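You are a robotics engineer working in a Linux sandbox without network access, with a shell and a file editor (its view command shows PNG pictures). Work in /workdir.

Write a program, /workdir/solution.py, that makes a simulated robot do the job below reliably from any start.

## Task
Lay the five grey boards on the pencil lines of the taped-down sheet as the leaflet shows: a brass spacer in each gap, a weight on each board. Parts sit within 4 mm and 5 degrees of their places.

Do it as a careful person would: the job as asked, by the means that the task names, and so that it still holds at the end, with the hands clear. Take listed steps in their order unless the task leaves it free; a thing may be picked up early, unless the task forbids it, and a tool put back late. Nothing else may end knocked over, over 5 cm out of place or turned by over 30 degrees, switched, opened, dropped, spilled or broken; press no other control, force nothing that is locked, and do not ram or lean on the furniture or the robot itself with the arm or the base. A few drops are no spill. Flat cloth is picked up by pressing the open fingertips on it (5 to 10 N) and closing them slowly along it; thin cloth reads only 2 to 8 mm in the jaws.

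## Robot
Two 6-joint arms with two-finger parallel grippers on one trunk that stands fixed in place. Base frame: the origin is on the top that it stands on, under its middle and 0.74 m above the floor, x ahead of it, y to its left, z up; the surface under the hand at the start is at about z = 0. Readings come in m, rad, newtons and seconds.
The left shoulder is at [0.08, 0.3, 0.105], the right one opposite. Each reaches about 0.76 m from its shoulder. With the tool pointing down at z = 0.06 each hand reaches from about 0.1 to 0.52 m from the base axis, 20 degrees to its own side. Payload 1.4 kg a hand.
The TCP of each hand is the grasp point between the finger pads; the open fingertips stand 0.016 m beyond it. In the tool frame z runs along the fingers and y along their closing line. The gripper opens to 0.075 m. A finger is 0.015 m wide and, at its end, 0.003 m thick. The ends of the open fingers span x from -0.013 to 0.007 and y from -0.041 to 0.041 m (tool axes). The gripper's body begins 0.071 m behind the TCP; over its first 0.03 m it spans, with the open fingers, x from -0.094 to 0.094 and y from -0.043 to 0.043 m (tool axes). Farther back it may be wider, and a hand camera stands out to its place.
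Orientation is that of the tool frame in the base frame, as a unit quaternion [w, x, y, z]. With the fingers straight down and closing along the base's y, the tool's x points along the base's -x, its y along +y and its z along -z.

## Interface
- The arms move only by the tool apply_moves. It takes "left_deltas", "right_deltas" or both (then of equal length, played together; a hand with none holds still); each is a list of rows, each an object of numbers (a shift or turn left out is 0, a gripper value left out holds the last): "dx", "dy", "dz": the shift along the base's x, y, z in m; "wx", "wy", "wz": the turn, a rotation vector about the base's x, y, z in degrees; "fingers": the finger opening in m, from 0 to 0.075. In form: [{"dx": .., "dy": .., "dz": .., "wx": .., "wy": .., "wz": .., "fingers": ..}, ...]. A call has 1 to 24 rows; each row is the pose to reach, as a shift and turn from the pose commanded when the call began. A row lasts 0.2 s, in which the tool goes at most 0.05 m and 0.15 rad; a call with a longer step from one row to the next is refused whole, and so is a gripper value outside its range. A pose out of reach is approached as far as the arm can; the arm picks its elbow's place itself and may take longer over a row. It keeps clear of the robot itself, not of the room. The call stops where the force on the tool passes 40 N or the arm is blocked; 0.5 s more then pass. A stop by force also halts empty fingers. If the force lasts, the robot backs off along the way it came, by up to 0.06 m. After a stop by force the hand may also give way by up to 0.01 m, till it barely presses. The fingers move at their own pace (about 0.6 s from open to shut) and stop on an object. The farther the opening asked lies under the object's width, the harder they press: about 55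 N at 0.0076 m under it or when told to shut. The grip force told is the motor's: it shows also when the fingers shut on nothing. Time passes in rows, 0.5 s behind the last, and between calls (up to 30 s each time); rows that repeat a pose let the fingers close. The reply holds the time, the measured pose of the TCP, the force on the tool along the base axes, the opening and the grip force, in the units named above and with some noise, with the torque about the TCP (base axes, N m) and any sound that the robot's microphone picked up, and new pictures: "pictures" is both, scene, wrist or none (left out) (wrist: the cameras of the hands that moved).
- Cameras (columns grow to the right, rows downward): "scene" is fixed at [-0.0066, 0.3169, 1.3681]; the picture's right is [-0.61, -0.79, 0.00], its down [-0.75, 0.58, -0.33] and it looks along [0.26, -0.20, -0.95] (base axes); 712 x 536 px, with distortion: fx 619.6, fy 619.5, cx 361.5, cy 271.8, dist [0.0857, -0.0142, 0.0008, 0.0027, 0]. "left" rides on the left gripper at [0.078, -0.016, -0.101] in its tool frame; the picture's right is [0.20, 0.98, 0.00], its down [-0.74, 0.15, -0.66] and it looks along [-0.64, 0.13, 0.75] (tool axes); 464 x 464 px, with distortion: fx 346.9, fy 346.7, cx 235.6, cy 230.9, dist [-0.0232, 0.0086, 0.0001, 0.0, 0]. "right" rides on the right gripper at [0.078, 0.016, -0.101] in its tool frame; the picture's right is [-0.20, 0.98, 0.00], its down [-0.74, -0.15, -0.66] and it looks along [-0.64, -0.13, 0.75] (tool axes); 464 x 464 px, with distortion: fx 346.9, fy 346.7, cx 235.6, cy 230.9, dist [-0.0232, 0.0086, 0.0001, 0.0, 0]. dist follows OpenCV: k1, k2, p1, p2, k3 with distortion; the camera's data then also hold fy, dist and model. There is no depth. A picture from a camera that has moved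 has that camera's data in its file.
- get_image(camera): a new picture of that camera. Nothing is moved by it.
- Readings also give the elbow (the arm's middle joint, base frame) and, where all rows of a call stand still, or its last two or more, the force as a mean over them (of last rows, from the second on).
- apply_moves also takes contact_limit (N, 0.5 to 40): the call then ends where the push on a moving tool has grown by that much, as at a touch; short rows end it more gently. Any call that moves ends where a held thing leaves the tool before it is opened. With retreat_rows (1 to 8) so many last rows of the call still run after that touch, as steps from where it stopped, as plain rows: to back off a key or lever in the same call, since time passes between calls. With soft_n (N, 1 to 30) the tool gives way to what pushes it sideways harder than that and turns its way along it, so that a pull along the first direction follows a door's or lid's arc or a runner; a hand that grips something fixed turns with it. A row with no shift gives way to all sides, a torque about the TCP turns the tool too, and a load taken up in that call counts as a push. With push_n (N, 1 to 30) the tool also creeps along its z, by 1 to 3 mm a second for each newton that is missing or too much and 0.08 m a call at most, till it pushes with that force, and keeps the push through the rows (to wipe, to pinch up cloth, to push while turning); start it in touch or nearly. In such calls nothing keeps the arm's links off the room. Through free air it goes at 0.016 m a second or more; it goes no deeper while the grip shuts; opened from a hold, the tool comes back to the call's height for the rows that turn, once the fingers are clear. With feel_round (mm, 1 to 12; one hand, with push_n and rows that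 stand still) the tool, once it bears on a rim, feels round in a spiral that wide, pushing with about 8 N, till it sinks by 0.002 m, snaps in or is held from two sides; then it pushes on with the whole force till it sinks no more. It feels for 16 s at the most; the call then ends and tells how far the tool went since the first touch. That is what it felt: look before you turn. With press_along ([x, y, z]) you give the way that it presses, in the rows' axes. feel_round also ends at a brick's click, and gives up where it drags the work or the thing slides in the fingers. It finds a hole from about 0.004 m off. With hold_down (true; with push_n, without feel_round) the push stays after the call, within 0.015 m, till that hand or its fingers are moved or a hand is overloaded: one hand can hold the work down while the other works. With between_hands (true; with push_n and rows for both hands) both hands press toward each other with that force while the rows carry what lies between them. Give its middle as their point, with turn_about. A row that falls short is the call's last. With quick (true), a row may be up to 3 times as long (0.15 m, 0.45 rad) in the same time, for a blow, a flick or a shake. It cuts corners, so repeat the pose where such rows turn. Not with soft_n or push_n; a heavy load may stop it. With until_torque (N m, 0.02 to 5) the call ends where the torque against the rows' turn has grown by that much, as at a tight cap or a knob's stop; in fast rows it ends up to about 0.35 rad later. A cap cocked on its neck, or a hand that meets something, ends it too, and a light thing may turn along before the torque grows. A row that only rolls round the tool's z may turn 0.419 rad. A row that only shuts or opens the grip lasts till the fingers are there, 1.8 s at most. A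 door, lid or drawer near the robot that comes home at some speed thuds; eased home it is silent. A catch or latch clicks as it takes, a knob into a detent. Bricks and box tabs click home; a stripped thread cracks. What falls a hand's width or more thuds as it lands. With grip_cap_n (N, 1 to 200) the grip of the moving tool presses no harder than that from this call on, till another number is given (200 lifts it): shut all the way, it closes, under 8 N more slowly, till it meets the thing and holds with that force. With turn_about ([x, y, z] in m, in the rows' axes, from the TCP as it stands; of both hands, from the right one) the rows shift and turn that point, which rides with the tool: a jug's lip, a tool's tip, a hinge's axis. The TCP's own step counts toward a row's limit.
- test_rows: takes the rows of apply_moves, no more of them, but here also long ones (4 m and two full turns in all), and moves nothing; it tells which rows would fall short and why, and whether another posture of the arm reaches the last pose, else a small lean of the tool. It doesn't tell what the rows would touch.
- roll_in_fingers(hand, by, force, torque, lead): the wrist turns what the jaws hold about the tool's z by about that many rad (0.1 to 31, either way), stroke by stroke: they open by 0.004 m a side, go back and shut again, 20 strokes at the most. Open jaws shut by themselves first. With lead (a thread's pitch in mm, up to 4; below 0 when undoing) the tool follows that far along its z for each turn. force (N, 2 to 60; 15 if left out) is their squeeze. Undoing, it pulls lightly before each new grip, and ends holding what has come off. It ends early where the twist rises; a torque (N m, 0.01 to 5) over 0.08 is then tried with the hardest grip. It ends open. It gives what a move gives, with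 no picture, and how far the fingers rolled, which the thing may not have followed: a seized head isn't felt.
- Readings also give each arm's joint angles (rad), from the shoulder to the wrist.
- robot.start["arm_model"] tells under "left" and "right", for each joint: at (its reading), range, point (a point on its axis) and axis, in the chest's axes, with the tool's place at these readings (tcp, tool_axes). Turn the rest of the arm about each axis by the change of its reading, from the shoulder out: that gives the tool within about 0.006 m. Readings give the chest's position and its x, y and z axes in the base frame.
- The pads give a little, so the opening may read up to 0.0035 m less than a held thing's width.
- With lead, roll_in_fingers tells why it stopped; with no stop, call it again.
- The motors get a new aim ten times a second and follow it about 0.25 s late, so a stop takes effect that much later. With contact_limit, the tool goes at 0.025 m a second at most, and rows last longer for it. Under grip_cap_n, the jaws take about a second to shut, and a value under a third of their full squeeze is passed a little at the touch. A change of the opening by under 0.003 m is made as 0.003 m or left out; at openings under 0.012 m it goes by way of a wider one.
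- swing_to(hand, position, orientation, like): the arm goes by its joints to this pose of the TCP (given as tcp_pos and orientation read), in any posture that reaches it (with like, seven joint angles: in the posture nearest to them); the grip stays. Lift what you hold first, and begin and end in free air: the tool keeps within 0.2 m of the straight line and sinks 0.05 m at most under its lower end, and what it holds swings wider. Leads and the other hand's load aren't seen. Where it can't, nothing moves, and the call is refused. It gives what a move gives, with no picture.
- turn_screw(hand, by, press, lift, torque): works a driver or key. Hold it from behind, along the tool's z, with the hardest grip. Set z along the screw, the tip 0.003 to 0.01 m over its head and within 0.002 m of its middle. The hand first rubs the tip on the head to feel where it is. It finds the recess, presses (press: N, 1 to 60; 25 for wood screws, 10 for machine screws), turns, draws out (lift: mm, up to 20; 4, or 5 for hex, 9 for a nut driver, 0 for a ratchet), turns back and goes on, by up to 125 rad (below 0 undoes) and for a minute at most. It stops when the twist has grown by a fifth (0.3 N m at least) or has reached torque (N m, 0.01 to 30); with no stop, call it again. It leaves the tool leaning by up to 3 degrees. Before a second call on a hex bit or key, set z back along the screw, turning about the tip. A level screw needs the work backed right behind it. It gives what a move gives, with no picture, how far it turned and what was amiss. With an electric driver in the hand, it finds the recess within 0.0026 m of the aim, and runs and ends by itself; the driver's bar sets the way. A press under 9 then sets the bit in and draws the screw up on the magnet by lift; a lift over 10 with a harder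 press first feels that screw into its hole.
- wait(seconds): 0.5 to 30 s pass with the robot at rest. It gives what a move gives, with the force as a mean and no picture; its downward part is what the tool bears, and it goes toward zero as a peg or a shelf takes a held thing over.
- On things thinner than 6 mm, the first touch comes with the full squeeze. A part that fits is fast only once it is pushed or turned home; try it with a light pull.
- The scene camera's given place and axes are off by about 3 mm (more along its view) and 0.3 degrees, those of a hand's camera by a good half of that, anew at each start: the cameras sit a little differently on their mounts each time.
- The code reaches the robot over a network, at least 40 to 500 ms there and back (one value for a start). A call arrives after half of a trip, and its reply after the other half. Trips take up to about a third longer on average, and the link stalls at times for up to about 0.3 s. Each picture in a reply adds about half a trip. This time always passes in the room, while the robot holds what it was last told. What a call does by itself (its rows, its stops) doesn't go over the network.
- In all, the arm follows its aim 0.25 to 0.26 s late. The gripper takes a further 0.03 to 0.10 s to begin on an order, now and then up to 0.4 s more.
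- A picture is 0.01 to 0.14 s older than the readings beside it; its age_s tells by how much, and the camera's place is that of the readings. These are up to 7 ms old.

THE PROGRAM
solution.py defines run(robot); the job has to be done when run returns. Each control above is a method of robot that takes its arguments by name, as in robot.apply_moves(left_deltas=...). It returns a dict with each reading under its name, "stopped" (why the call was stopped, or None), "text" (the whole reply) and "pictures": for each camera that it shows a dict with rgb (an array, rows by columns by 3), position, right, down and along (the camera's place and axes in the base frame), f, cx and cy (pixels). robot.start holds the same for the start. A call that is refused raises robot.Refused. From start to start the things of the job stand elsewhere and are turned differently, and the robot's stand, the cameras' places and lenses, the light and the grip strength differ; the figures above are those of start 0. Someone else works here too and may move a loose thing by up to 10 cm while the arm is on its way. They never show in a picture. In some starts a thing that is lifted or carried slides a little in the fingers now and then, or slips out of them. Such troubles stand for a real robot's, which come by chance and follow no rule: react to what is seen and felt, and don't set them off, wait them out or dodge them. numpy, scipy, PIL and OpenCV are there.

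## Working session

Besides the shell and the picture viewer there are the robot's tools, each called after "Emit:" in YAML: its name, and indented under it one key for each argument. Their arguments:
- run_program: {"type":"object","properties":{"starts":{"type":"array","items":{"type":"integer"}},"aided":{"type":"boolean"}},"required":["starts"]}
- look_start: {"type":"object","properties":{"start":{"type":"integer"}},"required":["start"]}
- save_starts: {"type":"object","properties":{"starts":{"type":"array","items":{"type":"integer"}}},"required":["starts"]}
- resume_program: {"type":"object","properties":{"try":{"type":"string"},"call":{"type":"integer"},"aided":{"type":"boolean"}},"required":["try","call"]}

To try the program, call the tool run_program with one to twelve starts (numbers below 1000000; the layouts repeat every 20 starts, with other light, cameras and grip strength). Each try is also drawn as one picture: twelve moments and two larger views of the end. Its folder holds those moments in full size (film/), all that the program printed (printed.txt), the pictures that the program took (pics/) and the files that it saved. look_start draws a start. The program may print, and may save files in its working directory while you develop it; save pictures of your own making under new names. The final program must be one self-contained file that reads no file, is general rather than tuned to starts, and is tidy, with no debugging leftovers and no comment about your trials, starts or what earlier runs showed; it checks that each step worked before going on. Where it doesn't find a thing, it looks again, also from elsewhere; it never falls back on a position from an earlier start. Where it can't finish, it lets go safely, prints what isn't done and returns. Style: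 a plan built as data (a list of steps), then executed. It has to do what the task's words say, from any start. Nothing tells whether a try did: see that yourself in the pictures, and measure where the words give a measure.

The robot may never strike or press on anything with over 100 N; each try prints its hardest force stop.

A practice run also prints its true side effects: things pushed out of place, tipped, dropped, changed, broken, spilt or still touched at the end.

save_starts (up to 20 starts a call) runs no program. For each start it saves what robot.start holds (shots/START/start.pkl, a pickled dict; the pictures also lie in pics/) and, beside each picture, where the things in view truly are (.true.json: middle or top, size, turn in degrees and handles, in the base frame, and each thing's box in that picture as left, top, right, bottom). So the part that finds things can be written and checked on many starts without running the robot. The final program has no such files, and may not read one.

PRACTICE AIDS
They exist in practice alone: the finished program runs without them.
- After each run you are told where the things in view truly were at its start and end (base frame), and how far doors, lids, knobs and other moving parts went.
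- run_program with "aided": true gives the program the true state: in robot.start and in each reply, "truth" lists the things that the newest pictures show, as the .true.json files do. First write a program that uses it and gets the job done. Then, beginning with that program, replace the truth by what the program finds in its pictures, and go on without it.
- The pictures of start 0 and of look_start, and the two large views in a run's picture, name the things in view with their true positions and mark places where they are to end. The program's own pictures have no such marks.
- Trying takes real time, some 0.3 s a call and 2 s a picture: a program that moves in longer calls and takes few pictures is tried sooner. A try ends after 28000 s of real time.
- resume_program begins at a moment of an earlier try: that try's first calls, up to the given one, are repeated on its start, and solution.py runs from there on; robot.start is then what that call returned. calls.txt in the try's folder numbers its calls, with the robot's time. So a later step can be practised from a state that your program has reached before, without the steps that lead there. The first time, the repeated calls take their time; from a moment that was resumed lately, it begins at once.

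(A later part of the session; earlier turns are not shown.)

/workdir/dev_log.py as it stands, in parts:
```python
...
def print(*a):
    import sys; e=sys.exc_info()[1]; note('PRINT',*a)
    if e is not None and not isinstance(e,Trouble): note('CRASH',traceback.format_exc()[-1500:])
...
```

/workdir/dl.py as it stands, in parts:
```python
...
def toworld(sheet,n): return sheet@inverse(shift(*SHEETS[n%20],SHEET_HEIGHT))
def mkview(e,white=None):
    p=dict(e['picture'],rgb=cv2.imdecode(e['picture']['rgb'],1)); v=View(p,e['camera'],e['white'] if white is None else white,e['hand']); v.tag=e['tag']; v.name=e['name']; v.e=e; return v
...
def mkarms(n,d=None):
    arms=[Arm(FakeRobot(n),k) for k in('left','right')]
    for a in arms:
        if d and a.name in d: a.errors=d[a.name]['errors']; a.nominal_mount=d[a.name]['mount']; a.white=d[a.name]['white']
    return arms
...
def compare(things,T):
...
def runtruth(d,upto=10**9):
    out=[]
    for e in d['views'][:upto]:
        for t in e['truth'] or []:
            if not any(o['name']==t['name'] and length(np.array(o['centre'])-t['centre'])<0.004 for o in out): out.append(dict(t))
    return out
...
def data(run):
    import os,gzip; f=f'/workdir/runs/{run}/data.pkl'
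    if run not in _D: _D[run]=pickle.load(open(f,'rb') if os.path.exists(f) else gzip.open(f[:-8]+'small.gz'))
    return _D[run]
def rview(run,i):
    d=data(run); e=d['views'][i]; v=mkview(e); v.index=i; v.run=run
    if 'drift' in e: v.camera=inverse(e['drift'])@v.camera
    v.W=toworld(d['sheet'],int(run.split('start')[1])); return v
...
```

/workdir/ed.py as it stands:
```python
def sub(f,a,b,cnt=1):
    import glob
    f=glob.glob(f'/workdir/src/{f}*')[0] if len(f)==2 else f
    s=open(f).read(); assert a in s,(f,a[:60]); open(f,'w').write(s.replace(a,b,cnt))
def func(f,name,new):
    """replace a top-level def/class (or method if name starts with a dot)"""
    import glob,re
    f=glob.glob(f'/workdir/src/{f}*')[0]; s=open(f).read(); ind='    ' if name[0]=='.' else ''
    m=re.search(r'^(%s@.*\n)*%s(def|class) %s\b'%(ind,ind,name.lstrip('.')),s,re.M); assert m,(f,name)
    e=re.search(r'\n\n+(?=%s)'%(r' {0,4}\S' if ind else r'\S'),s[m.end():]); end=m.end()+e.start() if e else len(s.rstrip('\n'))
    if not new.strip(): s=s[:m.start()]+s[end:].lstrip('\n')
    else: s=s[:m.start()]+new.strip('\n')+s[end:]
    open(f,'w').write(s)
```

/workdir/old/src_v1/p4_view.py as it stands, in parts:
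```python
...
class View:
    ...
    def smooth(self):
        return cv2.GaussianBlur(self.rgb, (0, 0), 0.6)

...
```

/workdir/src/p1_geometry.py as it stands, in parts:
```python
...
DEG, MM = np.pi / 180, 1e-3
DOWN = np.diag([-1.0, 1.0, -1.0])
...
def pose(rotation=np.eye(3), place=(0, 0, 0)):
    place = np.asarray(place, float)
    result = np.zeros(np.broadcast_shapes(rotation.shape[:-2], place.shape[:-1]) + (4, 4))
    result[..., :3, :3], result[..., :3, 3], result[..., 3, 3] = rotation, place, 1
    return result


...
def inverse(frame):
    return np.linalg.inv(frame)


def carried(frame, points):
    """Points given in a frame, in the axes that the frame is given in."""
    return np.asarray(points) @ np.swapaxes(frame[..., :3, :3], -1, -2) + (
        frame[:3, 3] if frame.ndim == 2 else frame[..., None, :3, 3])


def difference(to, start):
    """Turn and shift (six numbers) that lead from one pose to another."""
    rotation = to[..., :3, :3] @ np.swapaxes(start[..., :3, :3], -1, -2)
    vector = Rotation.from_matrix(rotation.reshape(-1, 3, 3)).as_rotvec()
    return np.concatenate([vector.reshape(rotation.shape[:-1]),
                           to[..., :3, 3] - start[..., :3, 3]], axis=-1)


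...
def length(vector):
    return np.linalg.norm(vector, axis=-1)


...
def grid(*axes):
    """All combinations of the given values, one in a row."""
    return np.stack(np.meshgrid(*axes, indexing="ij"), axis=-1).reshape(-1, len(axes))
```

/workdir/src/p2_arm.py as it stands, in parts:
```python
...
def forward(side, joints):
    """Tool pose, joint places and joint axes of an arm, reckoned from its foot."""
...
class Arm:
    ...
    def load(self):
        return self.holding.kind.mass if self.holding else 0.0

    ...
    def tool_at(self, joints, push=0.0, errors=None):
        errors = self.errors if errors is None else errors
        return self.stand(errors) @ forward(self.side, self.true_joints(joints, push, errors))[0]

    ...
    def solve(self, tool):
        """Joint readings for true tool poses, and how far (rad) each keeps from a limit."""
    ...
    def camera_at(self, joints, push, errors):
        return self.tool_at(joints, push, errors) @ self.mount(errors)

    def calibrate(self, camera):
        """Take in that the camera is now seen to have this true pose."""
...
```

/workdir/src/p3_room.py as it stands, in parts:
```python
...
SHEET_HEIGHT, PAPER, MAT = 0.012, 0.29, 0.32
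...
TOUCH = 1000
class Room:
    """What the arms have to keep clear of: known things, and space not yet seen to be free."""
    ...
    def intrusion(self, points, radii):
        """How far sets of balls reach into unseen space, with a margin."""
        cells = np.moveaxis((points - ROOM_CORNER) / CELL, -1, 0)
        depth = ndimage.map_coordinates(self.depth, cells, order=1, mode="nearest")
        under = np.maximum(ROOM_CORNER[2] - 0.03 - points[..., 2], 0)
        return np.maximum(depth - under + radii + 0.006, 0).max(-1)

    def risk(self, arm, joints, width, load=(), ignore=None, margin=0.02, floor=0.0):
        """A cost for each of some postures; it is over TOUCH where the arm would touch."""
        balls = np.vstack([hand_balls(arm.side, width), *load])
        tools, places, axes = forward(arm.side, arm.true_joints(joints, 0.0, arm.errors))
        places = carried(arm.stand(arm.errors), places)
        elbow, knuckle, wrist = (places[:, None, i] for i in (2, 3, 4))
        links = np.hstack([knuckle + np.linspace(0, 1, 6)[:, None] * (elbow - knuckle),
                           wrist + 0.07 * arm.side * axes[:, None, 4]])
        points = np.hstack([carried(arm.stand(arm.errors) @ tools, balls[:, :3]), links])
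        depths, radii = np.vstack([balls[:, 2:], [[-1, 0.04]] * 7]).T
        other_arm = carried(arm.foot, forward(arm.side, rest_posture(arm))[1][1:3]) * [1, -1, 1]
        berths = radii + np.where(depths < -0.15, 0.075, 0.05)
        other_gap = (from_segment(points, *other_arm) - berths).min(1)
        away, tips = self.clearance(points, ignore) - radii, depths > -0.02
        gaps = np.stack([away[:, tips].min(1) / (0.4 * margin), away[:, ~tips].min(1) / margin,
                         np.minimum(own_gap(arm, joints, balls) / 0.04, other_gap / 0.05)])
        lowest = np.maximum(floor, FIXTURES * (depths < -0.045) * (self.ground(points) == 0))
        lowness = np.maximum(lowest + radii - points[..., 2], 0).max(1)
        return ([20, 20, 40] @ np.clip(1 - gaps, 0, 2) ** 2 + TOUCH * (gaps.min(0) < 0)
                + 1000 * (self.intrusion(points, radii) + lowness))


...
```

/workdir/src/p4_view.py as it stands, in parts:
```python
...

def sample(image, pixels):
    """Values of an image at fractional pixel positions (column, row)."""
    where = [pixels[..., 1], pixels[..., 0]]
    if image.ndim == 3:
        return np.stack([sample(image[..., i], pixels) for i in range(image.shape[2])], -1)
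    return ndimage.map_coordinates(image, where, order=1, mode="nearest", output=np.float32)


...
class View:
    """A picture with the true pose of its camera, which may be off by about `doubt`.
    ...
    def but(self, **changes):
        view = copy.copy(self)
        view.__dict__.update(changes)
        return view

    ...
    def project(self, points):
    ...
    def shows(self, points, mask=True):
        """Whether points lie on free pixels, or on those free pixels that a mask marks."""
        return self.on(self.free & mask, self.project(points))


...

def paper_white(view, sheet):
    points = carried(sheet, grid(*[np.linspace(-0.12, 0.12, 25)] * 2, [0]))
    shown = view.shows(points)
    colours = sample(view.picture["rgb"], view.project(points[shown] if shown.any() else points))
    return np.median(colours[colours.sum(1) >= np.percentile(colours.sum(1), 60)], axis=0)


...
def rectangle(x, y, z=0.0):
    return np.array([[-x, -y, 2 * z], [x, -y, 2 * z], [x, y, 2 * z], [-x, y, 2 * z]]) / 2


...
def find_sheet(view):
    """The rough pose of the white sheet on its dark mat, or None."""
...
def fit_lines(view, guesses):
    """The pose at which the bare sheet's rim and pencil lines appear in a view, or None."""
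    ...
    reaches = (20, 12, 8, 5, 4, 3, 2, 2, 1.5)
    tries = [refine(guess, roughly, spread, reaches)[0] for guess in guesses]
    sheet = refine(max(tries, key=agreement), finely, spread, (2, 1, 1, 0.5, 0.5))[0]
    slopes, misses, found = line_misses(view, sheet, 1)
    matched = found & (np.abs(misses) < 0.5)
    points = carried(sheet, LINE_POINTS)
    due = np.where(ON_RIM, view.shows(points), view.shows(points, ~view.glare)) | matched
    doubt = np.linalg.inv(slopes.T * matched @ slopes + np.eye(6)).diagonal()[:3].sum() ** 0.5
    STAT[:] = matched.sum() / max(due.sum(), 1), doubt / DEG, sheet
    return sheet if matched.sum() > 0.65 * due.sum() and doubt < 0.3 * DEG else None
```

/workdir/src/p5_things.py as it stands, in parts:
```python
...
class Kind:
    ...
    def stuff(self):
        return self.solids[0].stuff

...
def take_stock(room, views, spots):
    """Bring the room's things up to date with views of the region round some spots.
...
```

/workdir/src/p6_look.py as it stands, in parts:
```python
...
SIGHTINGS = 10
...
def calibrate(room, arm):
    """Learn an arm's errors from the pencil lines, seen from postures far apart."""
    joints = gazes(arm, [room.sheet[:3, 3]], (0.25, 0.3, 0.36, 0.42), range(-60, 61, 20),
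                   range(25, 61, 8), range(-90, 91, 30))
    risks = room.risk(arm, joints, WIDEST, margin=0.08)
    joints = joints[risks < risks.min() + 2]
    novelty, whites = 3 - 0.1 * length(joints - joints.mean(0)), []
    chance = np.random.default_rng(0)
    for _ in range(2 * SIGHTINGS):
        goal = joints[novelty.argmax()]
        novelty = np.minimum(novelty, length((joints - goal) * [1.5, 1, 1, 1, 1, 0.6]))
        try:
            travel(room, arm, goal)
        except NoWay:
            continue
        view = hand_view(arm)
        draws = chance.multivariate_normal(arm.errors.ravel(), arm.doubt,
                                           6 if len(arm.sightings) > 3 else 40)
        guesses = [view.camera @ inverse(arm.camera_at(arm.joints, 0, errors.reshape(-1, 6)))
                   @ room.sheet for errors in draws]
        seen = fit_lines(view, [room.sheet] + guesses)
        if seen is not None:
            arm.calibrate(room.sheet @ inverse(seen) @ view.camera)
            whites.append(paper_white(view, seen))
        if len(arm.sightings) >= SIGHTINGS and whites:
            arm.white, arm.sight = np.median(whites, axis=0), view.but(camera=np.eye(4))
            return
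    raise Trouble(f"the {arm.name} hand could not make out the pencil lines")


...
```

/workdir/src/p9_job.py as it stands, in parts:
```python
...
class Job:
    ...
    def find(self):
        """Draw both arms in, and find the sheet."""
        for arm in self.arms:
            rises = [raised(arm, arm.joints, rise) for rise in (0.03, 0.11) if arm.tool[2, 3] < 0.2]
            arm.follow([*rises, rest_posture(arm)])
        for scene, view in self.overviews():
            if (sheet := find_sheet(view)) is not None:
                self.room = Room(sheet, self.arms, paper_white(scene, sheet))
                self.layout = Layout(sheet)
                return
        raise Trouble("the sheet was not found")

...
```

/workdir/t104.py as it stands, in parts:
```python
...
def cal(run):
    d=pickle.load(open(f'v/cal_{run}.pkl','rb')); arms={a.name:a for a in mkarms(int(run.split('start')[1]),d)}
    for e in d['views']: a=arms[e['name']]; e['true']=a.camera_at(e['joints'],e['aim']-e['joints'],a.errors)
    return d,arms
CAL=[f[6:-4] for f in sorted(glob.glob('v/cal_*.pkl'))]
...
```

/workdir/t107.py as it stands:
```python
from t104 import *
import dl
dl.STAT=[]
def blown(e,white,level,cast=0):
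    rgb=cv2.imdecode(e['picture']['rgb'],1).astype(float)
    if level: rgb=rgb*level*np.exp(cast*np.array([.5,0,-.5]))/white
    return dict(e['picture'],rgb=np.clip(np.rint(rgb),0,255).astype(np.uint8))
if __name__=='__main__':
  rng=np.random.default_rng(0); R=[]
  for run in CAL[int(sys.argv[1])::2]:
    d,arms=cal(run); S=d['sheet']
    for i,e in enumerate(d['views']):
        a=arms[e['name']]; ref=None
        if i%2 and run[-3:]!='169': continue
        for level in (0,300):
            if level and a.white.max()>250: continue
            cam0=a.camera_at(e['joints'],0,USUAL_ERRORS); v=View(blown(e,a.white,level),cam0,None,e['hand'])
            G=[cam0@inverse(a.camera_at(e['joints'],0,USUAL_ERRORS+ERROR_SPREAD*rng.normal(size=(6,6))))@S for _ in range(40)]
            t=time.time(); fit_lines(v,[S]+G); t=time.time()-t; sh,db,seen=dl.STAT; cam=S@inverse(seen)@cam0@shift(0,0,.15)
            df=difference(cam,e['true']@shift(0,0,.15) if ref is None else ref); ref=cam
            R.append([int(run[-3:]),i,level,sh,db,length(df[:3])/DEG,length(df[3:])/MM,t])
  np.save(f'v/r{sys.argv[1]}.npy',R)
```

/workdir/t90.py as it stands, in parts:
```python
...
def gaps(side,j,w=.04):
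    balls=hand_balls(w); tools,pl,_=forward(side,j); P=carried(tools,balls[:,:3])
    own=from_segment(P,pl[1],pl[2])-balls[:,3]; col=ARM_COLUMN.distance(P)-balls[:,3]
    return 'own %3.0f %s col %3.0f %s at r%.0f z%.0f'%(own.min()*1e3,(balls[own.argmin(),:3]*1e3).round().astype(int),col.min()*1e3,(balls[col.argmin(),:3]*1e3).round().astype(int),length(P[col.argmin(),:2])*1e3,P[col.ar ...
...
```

View /workdir/v/a.png

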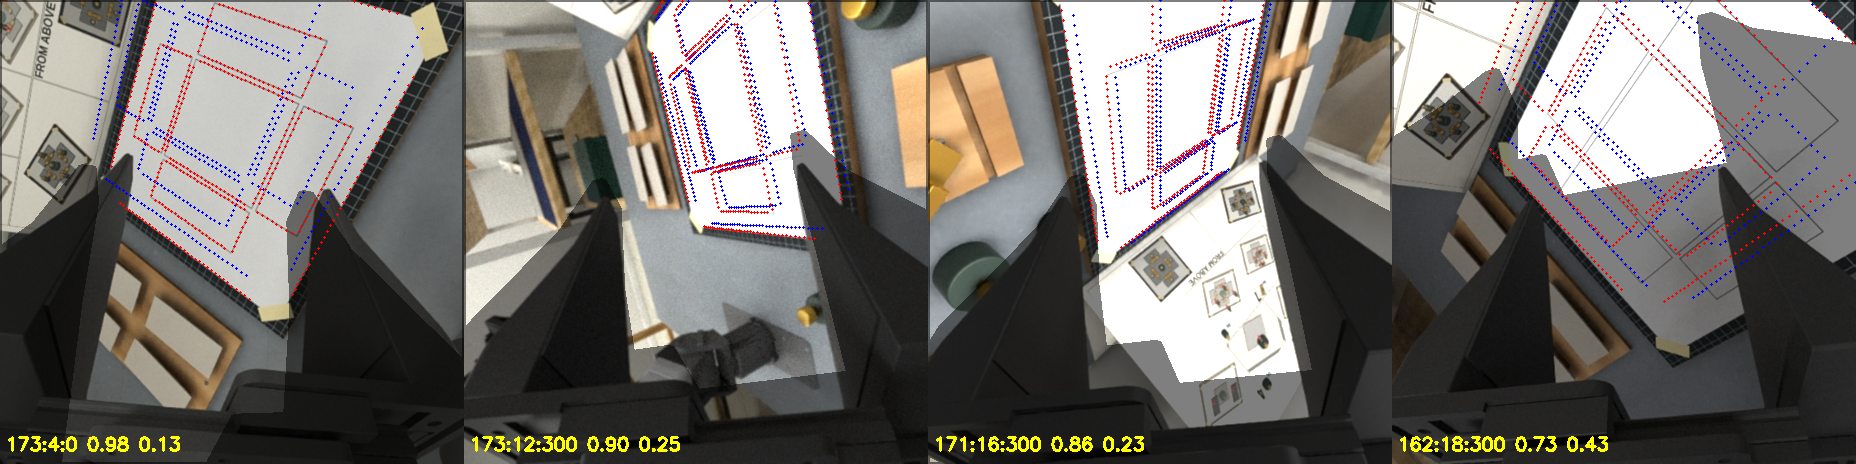

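```bash
cd /workdir; ls -la runs/029_start162/data.pkl v/cal_029_start162.pkl; cat > t113.py <<'E'
from t104 import *
import gzip
s=pickle.load(gzip.open('runs/029_start162/small.gz')); print([(e['name'],e['tag']) for e in s['views'][:8]])
d,arms=cal('029_start162'); ims=[]
for e in d['scene']:
    v=mkview(e); im=v.picture['rgb'].copy(); im[~v.free]=im[~v.free]//2+[60,0,0]; s=find_sheet(v)
    if s is not None: print(s[:3,3]*1e3); cv2.polylines(im,[np.rint(v.project(carried(s,rectangle(PAPER,PAPER)))).astype(np.int32)],True,(255,0,0))
    ims.append(im)
cv2.imwrite('v/b.png',np.hstack(ims)[...,::-1])
E
OMP_NUM_THREADS=1 python t113.py
```

```text
-rw-r--r-- 1 agent agent 69895836 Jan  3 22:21 runs/029_start162/data.pkl
-rw-r--r-- 1 agent agent  7427444 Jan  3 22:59 v/cal_029_start162.pkl
[('scene', None), ('scene', None), ('scene', None), ('scene', None), ('scene', None), ('scene', None), ('left', None), ('left', 'calibrate')]
```

View /workdir/v/b.png

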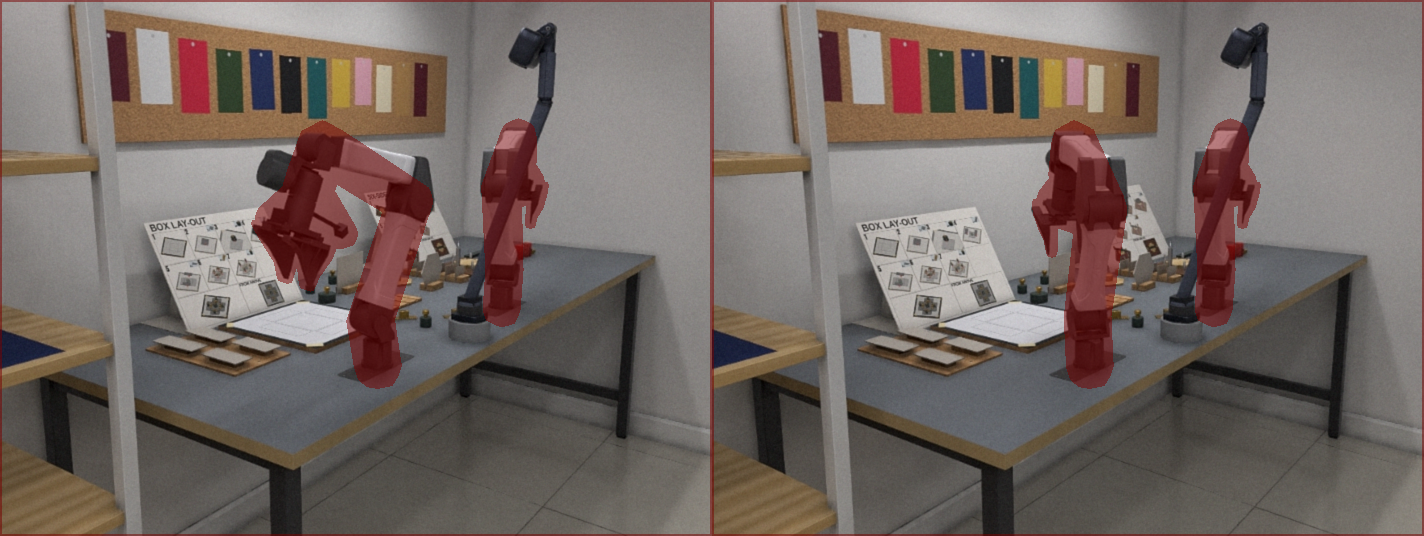

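```bash
cd /workdir && sed -n 1,134p src/p9_job.py; sed -n 170,310p src/p9_job.py
```

```text
# ---------------------------------------------------------------- the job

FAR, NEAR, LEFT, RIGHT = (1, 0), (-1, 0), (0, 1), (0, -1)
SIDES = {(0, 0): "middle", FAR: "far", NEAR: "near", LEFT: "left", RIGHT: "right"}


@dataclass(frozen=True)
class Lay:
    """Lay a part in the middle of the sheet, or on the side that `side` points to."""
    kind: Kind
    side: tuple = (0, 0)

    def __str__(self):
        return f"lay {self.kind.name} ({SIDES[self.side]})"


@dataclass(frozen=True)
class Look:
    """A step that moves no part; `way` names the method of Job that does it."""
    way: str
    what: str

    def __str__(self):
        return f"{self.way} {self.what}"


PLAN = [
    Look("find", "the sheet"),
    Look("calibrate", "the arms"),
    Look("survey", "the table"),
    Lay(FLOOR),
    Lay(LARGE_WEIGHT),
    Lay(LONG_WALL, RIGHT), Lay(LONG_WALL, LEFT),
    Lay(SHORT_WALL, FAR), Lay(SHORT_WALL, NEAR),
    Look("review", "the boards"),
    Lay(SPACER, FAR), Lay(SPACER, LEFT), Lay(SPACER, RIGHT), Lay(SPACER, NEAR),
    Look("review", "the spacers"),
    Lay(SMALL_WEIGHT, FAR), Lay(SMALL_WEIGHT, LEFT),
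    Lay(SMALL_WEIGHT, RIGHT), Lay(SMALL_WEIGHT, NEAR),
    Look("review", "the whole layout"),
]

TRIES = 14
EASE = 1.5 * MM  # the gaps are left this much wider than drawn, so that the spacers drop in


class Layout:
    """Where the parts belong on the sheet, and how well those that are there lie."""

    def __init__(self, sheet):
        self.sheet, self.parts = sheet, {}

    def keep_only(self, things):
        self.parts = {step: thing for step, thing in self.parts.items() if thing in things}

    def place(self, step):
        """A step's place as drawn; its y axis points away from the middle."""
        edge = np.abs(step.side) @ FLOOR_SIZE / 2
        wall = (edge + GAP + WALL_HEIGHT / 2, BOARD / 2)
        out, height = {FLOOR: (0, BOARD / 2), LARGE_WEIGHT: (0, BOARD), LONG_WALL: wall,
                       SHORT_WALL: wall, SPACER: (edge + GAP / 2, BOARD - 0.002),
                       SMALL_WEIGHT: (edge + GAP + 0.028, BOARD)}[step.kind]
        facing = about(Z, np.arctan2(-step.side[0], step.side[1]))
        return self.sheet @ pose(facing) @ shift(0, out, height)

    def gap(self, side):
        """Where the floor's edge and the wall's edge pass the two ends of a spacer's place."""
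        place, edges = self.place(Lay(SPACER, side)), []
        for step, sign in ((Lay(FLOOR), -1), (Lay(LONG_WALL if side[1] else SHORT_WALL, side), 1)):
            drawn = self.place(step)
            lies = nearest_like(self.parts[step], drawn) if step in self.parts else drawn
            ends = grid([-0.035, 0.035], [sign * GAP / 2], [0])
            edges.append(carried(inverse(place) @ lies @ inverse(drawn) @ place, ends)[:, 1])
        return np.array(edges)

    def goal(self, step):
        """A step's place, suited to where the boards before it have come to lie."""
        place = self.place(step)
        if step.kind in WALLS:
            ease = 0 if Lay(SPACER, step.side) in self.parts else EASE
            out = self.gap(step.side)[0].mean() + GAP / 2 + ease
            return place @ shift(0, np.clip(out, 0, 2 * MM), 0)
        if step.kind is SPACER:
            left, right = self.gap(step.side).mean(0)
            return place @ pose(about(Z, (right - left) / 0.07), [0, (left + right) / 2, 0])
        return place

    def offsets(self, step, frame):
        """How far a part is tilted, turned (degrees) and shifted along and out (mm) from a pose."""
        off = difference(inverse(frame) @ nearest_like(self.parts[step], frame), np.eye(4))
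        yaw = 0 if step.kind.stuff == "iron" else abs(off[2])
        return length(off[:2]) / DEG, yaw / DEG, abs(off[3]) / MM, abs(off[4]) / MM

    def miss(self, step):
        """The share of the allowed 4 mm and 5 degrees that a part uses up."""
        tilt, yaw, along, out = self.offsets(step, self.place(step))
        return max(np.hypot(along, out) / 4, yaw / 5, tilt / 8)

    def lies_well(self, step, leniency):
        """Whether a part lies well within its tolerance and leaves the next ones their room."""
        tilt, yaw, along, out = self.offsets(step, self.goal(step))
        if step.kind is FLOOR:
            fault = max(np.hypot(along, out) / 1.3, yaw / 0.9)
        elif step.kind.stuff == "card" and Lay(SPACER, step.side) not in self.parts:
            fault = max(along / 2, (out + 0.6 * yaw) / 1.3, tilt / 2)
        else:
            fault = 0
        return fault < 1 + leniency and self.miss(step) < 0.7 + 0.28 * leniency


class Job:
    def __init__(self, robot):
        self.robot, self.chance = robot, np.random.default_rng(0)
        self.arms = [Arm(robot, name) for name in ("left", "right")]
        self.room = self.layout = None
        self.arm = self.move = self.focus = None  # the arm, move and thing last worked with
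        self.looks, self.passed = set(), set()
        self.tries, self.failures = Counter(), Counter()

    def done(self, step):
        if isinstance(step, Look):
            return step in self.looks
        return self.layout and step in self.layout.parts and self.layout.parts[step].laid

    def execute(self, plan):
        """Work at the first step that is not done, again and again, until none is left."""
        upset = False
        while step := next((step for step in plan if not self.done(step)), None):
            if self.tries[step] > TRIES:
                raise Trouble(f"too many tries to {step}")
            try:
                if upset:
                    self.recover()
                    upset = False
    def overviews(self):
        """Scene views with the arms here and there, each with a view to seek the sheet in."""
        yield (scene_view(self.arms),) * 2
        for by_hand, arm, bearing in itertools.product((False, True), self.arms, (-40, -65)):
            arm.follow([rest_posture(arm, bearing * DEG)])
            scene = scene_view(self.arms)
            view = hand_view(arm) if by_hand else scene
            arm.follow([rest_posture(arm)])
            yield scene, view

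    def take(self, arm):
        """Make this the working arm; the other one gets out of its way."""
        for other in self.arms:
            if other is not arm:
                park(self.room, other)
        self.arm = arm
        return arm

    # Doing a step.

    def lay(self, step):
        """Do the next thing that a step needs; tells whether that was to move its part."""
        thing = self.layout.parts.get(step) or self.adopt(step)
        if thing and not thing.measured:
            self.measure(thing)
        elif thing and self.layout.lies_well(step, self.leniency(step)):
            thing.laid = True
            self.passed.add(step)
        else:
            self.advance(step)
            return True
        return False

    def leniency(self, step):
        """From 0 to 1: it grows with the tries, and once a part has been found to lie well."""
        return min(self.tries[step] / (TRIES - 2) + 0.3 * (step in self.passed), 1)

    def adopt(self, step):
        """Take a loose thing for a step's part if it lies near enough to be pushed or left."""
        place = self.layout.place(step)
        for thing in self.loose(step.kind):
            off = difference(nearest_like(thing, place), place)
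            near = length(off[3:]) < 0.012 and length(off[:3]) < 12 * DEG
            if near or thing.kind is FLOOR and thing.flat and self.room.ground(thing.middle):
                self.layout.parts[step] = thing
                return thing
        return None

    def advance(self, step):
        """Bring a part to its place or nearer to it."""
        def whim(arm, grips):
            return (self.chance.uniform(0, 3 * self.tries[step], len(grips))
                    + [10 * self.failures[step, arm, grip] for grip in grips])

        room, goal, parts = self.room, self.layout.goal(step), self.layout.parts
        self.focus = thing = parts.get(step)
        if thing and thing.flat and (how := best_push(room, self.arms, thing, goal, whim)):
            push(room, self.take(how[0]), thing, *how[1:])
            return
        things = [thing] if thing else self.loose(step.kind)
        self.focus = self.chance.choice(things)
        self.move = move = best_move(room, self.arms, things, goal, whim)
        self.focus = move.thing
        self.take(move.arm)
        parts.pop(step, None)
        try:
            if pick(room, move):
                put(room, move.arm, move.goal, move.final, self.chance)
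                if move.final:
                    parts[step] = move.thing
        except Trouble:
            self.failures[step, move.arm, move.grip] += 1
            raise

    def measure(self, thing):
        """Measure a part on the sheet closely, with the arm that has the better view."""
        self.focus = thing
        options = {arm: overlooks(self.room, arm, thing) for arm in self.arms}
        arm = min(self.arms, key=lambda arm: options[arm][0] + 3 * (arm is not self.arm))
        reach = 0.008 if len(self.layout.parts) > 1 else 0.03
        locate(self.room, self.take(arm), thing, options[arm][1], reach,
               0.002 if thing.kind is SPACER else 0.3 * MM)

    def loose(self, kind):
        """The unused things of a kind, those on the sheet first; if none is known it is sought."""
        for thoroughness in range(4):
            things = [thing for thing in self.room.things
                      if thing.kind is kind and thing not in self.layout.parts.values()]
            if things:
                return [thing for thing in things if self.room.ground(thing.middle)] or things
            if thoroughness < 3:
                search(self.room, self.arms, [kind], thoroughness, self.chance)
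        raise Trouble(f"no {kind.name} was found")

    def look_about(self, middle, radius):
        spots = grid(*[np.arange(-4, 5) * radius / 4] * 2, [0])
        spots = middle * [1, 1, 0] + spots[length(spots) < 1.05 * radius]
        look_round(self.room, self.arms, spots, np.full(len(spots), 1.8), (0.22, 0.28), self.chance)

    def review(self):
        """Look over all that is laid; what seems to have moved is no longer done."""
        self.look_about(self.room.sheet[:3, 3], 0.11)

    # When something goes wrong.

    def empty_hands(self):
        """Set down what a hand still holds, open the fingers and get them clear."""
        for arm in self.arms:
            if arm.holding and not still_held(arm):
                arm.holding = None
            if arm.holding:
                with suppress(*MISHAPS):
                    put(self.room, arm, self.move.goal, False, self.chance)
            if arm.holding:
                put_down_anywhere(self.room, arm)
            if arm.tool[2, 3] < 0.1:
                arm.relax()
                arm.grip(min(arm.width + 0.008, WIDEST))
                with suppress(Trouble):
                    arm.follow([raised(arm, arm.joints, 0.04)])

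    def recover(self):
        """Empty the hands, and look what has become of the thing last worked with."""
        self.empty_hands()
        if self.focus:
            self.look_about(self.focus.middle, 0.12)


def run(robot):
    job = Job(robot)
    try:
        job.execute(PLAN)
    except Trouble as trouble:
        print(f"Giving up: {trouble}.")
    with suppress(*MISHAPS):
        job.empty_hands()
    for arm in job.arms if job.room else ():
        with suppress(*MISHAPS):
            park(job.room, arm)
    left = [str(step) for step in PLAN if not job.done(step)]
    print("Not done: " + ", ".join(left) + "." if left else "All steps are done.")
```

```bash
cd /workdir && python - <<'E'
from ed import *
func('p4','paper_white','''def paper_white(views, sheet):
    """The paper's colour in one camera's views; where it is blown out, the table's tells it."""
    spots = grid(np.arange(-0.35, 0.16, 0.01), np.arange(-0.35, 0.35, 0.01), [0])
    points, out = carried(sheet, spots), np.abs(spots).max(1)
    colours = np.array([sample(view.picture["rgb"], view.project(points)) for view in views])
    shown = np.array([view.shows(points) for view in views])
    paper = np.vstack([colours[shown & (out < 0.125)], [200] * 3])
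    white = np.median(paper[paper.sum(1) >= np.percentile(paper.sum(1), 60)], axis=0)
    red, green, blue = np.moveaxis(colours / white, -1, 0)
    table = shown & (out > MAT / 2 + 0.01) & (green > 0.4) & (green < 0.8) & (red < 1.08 * blue)
    if white.max() < 251 or not table.any():
        return white
    return np.median(colours[table], axis=0) / TABLE_TONE
''')
sub('p4','def sample(image, pixels):','TABLE_TONE = np.array([0.508, 0.53, 0.546])  # the table\'s colour against the paper\'s\n\n\ndef sample(image, pixels):')
sub('p4','doubt < 0.3 * DEG','doubt < 0.16 * DEG')
sub('p9','paper_white(scene, sheet)','paper_white([scene], sheet)')
sub('p6','novelty, whites =','novelty, views =')
sub('p6','range(2 * SIGHTINGS)','range(4 * SIGHTINGS)')
sub('p6','''            arm.calibrate(room.sheet @ inverse(seen) @ view.camera)
            whites.append(paper_white(view, seen))
        if len(arm.sightings) >= SIGHTINGS and whites:
            arm.white, arm.sight = np.median(whites, axis=0), view.but(camera=np.eye(4))
''','''            views.append(view.but(camera=room.sheet @ inverse(seen) @ view.camera))
            arm.calibrate(views[-1].camera)
        if len(arm.sightings) >= SIGHTINGS and views:
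            arm.white, arm.sight = paper_white(views, room.sheet), view.but(camera=np.eye(4))
''')
sub('p3','''        return ([20, 20, 40] @ np.clip(1 - gaps, 0, 2) ** 2 + TOUCH * (gaps.min(0) < 0)
                + 1000 * (self.intrusion(points, radii) + lowness))''','''        inward = 0.135 - length((wrist[:, 0] - arm.foot[:3, 3])[:, :2])  # there it errs the most
        return ([20, 20, 40] @ np.clip(1 - gaps, 0, 2) ** 2 + TOUCH * (gaps.min(0) < 0)
                + 1000 * (self.intrusion(points, radii) + lowness) + 200 * inward.clip(0))''')
E
cat > t114.py <<'E'
from t107 import *
rng=np.random.default_rng(0)
for run in CAL[int(sys.argv[1])::2]:
    d,arms=cal(run); S=d['sheet']
    for nm,a in arms.items():
        E=[e for e in d['views'] if e['name']==nm and length(forward(a.side,e['joints'])[1][4,:2])>.125]; out=f'{run[-3:]} {nm[0]} n{len(E)}'
        for level,cast in((0,0),(330,.12)):
            if level and a.white.max()>250: continue
            V=[View(blown(e,a.white,level,cast),e['true'],None,e['hand']) for e in E]; w=paper_white(V,S)
            b=mkarms(int(run[-3:]))[a.side<0]; b.nominal_mount=a.nominal_mount; b.errors[4,3:]=a.errors[4,3:]*(run[-3:]=='162')
            for e,v in zip(E,V):
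                v=View(v.picture,e['camera'],None,e['hand']); b.joints,b.aim=e['joints'],e['aim']; v.camera=b.camera_at(b.joints,b.aim-b.joints,b.errors)
                dr=rng.multivariate_normal(b.errors.ravel(),b.doubt,6 if len(b.sightings)>3 else 40)
                seen=fit_lines(v,[S]+[v.camera@inverse(b.camera_at(b.joints,0,x.reshape(-1,6)))@S for x in dr])
                if seen is not None: b.calibrate(S@inverse(seen)@v.camera)
            T=pose(DOWN,carried(S,grid([-.09,0,.09],[-.09,0,.09],[.02]))); J,k=a.solve(T); J=J[k>0]; df=difference(b.tool_at(J),a.tool_at(J))[:,3:]*1e3 if len(J) else np.zeros((1,3))
            out+=f' | ok{len(b.sightings)} w{(w/(a.white if not level else level*np.exp(cast*np.array([.5,0,-.5])))*100).round()} {df.mean(0).round(1)}'
        print(out)
E
export OMP_NUM_THREADS=1; python t114.py 0 > o1.txt & python t114.py 1 > o2.txt; wait; cat o1.txt o2.txt | sed 's/  */ /g'
```

```text
162 l n7 | ok6 w[101. 101. 101.] [-0.5 0.2 0.2] | ok4 w[104. 105. 105.] [-1.6 0.1 0.6]
162 r n10 | ok9 w[102. 102. 102.] [-0.1 -0.1 -0.1] | ok5 w[102. 101. 101.] [-0.2 0.1 -0. ]
165 l n6 | ok6 w[100. 100. 100.] [ 0.2 0.1 -0.2] | ok6 w[98. 98. 99.] [ 0.2 0. -0. ]
165 r n11 | ok10 w[102. 102. 102.] [0. 0. 0.] | ok9 w[96. 95. 95.] [0. 0. 0.]
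167 l n8 | ok8 w[99. 99. 99.] [ 0.1 -0.1 -0.2] | ok8 w[100. 99. 98.] [ 0.1 -0.1 -0.2]
167 r n10 | ok10 w[113. 111. 110.] [-0. -0.1 -0. ]
170 l n10 | ok10 w[108. 114. 120.] [0. 0.1 0.1]
170 r n9 | ok9 w[101. 101. 101.] [-0.1 0.3 -0.2] | ok8 w[102. 104. 105.] [-0. 0.4 0.2]
173 l n7 | ok7 w[101. 101. 101.] [-0.7 0.7 0.3] | ok3 w[94. 93. 93.] [-2.7 0.8 0.7]
173 r n12 | ok12 w[105. 105. 105.] [0. 0. 0.] | ok3 w[107. 107. 105.] [0. 0. 0.]
178 l n8 | ok8 w[101. 101. 101.] [ 0.5 -0.1 -0.1] | ok7 w[104. 104. 104.] [ 0.4 -0.1 -0.3]
178 r n8 | ok7 w[101. 102. 101.] [-0. -0.1 -0.1] | ok5 w[97. 96. 96.] [ 0.6 -0.1 -0.6]
164 l n7 | ok6 w[103. 103. 103.] [ 0.5 -0.5 -0.6] | ok4 w[99. 98. 99.] [ 0.1 -0.8 0.3]
164 r n9 | ok9 w[101. 101. 101.] [-0.1 -0.1 0.2] | ok9 w[101. 100. 100.] [ 0. -0. 0.1]
166 l n7 | ok7 w[ 99. 99. 100.] [-0.2 0.1 0.1] | ok7 w[99. 99. 99.] [-0.3 0.2 0.5]
166 r n9 | ok9 w[101. 101. 101.] [ 0.3 -0.2 0.3] | ok5 w[98. 98. 97.] [-0.2 -0.7 0.4]
169 l n7 | ok7 w[100. 101. 101.] [-0.2 0.6 0.3] | ok6 w[100. 101. 102.] [-0. 0.5 0.2]
169 r n29 | ok19 w[112. 112. 118.] [ 0.1 0.2 -0.3]
171 l n7 | ok7 w[100. 100. 100.] [0.1 0. 0.1] | ok7 w[97. 96. 96.] [0. 0. 0.2]
171 r n11 | ok11 w[103. 103. 103.] [0. 0. 0.] | ok6 w[106. 106. 105.] [0. 0. 0.]
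174 l n9 | ok9 w[101. 101. 102.] [-0.2 0.1 0.1] | ok5 w[97. 97. 98.] [-2.2 0.5 2.5]
174 r n10 | ok10 w[101. 101. 101.] [-0.1 -0.1 0. ] | ok10 w[102. 102. 102.] [-0.1 -0. 0.2]
```

```bash
cd /workdir && python - <<'E'
from ed import *
sub('p4','    STAT[:] = matched.sum() / max(due.sum(), 1), doubt / DEG, sheet\n','')
E
cat > t115.py <<'E'
from t107 import *
def newwhites(run):
    c,arms=cal(run)
    return {nm:paper_white([View(blown(e,a.white,0),e['true'],None,e['hand']) for e in c['views'] if e['name']==nm],c['sheet']) for nm,a in arms.items()}
def classes(v):
    im=np.zeros(v.smooth.shape,np.uint8)
    for k,c in dict(table=(0,0,160),wood=(160,80,0),card=(255,0,255),brass=(255,255,0),iron=(0,200,0)).items(): im[v.stuff[k]]=c
    return im
if __name__=='__main__':
  ims=[]
  for run,pick in(('029_start169',None),('029_start170',[57,58])):
    W=newwhites(run); d=data(run); n=int(run[-3:])
    for e in d['views']:
        if e['name'] in W: e['white']=W[e['name']]
    i0=max(i for i,e in enumerate(d['views']) if e['tag']=='calibrate')+2; V=[]
    while d['views'][i0]['tag']=='look_round': V.append(rview(run,i0)); i0+=1
    room=Room(d['sheet'],mkarms(n,d)); take_stock(room,V,grid(np.arange(0,.7,.03),np.arange(-.6,.6,.03),[0]))
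    T=runtruth(d,i0)
    for t in T: t['at']=carried(toworld(d['sheet'],n),t['centre'])
    print(run,len(V),len(room.things),compare(room.things,T))
    if pick is None:
        f=[t['at'] for t in T if 'floor' in t['name']][0]; S=sorted([v for v in V if v.shows(f)],key=lambda v:length(v.place-f))[:2]
    else: S=[rview(run,i) for i in pick]
    ims+=[np.vstack([v.picture['rgb'][:340],classes(v)[:340]]) for v in S]
  cv2.imwrite('v/a.png',np.hstack(ims)[...,::-1])
E
OMP_NUM_THREADS=1 /usr/bin/env time -v python t115.py 2>&1 | egrep -v "^\s" ; 
```

```text
env: ‘time’: No such file or directory
```

View /workdir/v/a.png

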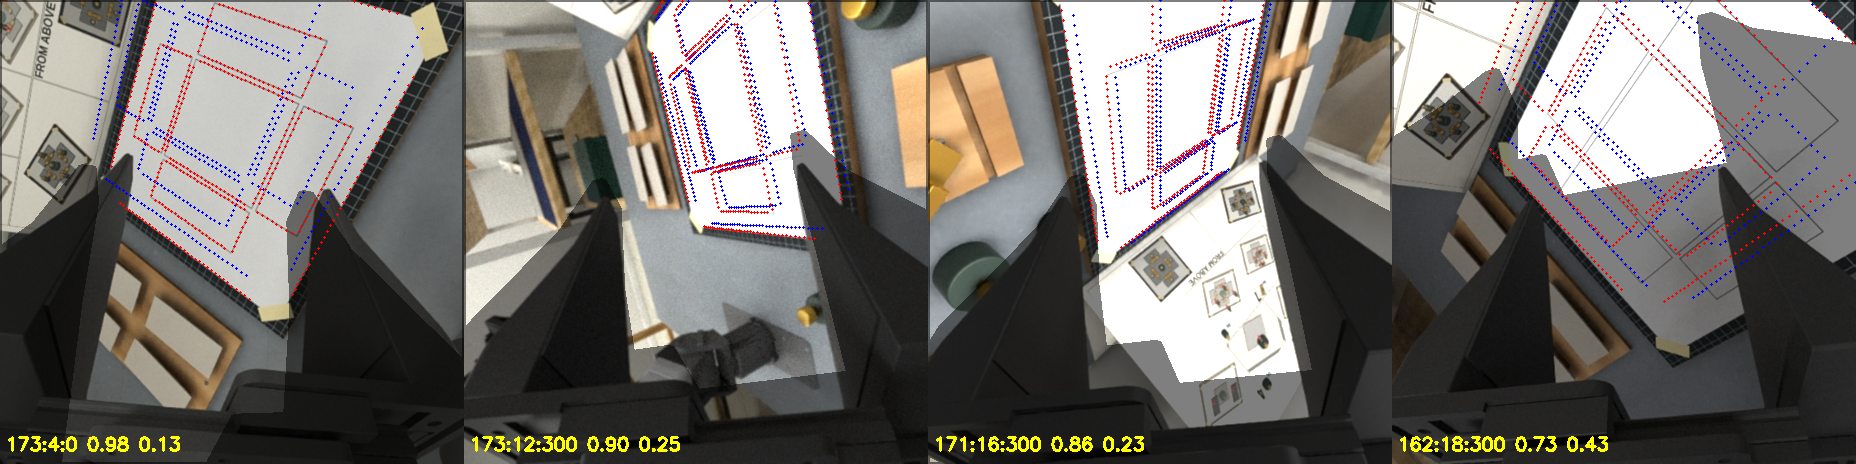

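```bash
cd /workdir && rm v/a.png; echo "  import resource; print(resource.getrusage(0).ru_maxrss/1e3)" >> t115.py; OMP_NUM_THREADS=1 python t115.py
```

```text
029_start169 31 14 
029_start170 30 14 
423.592
```

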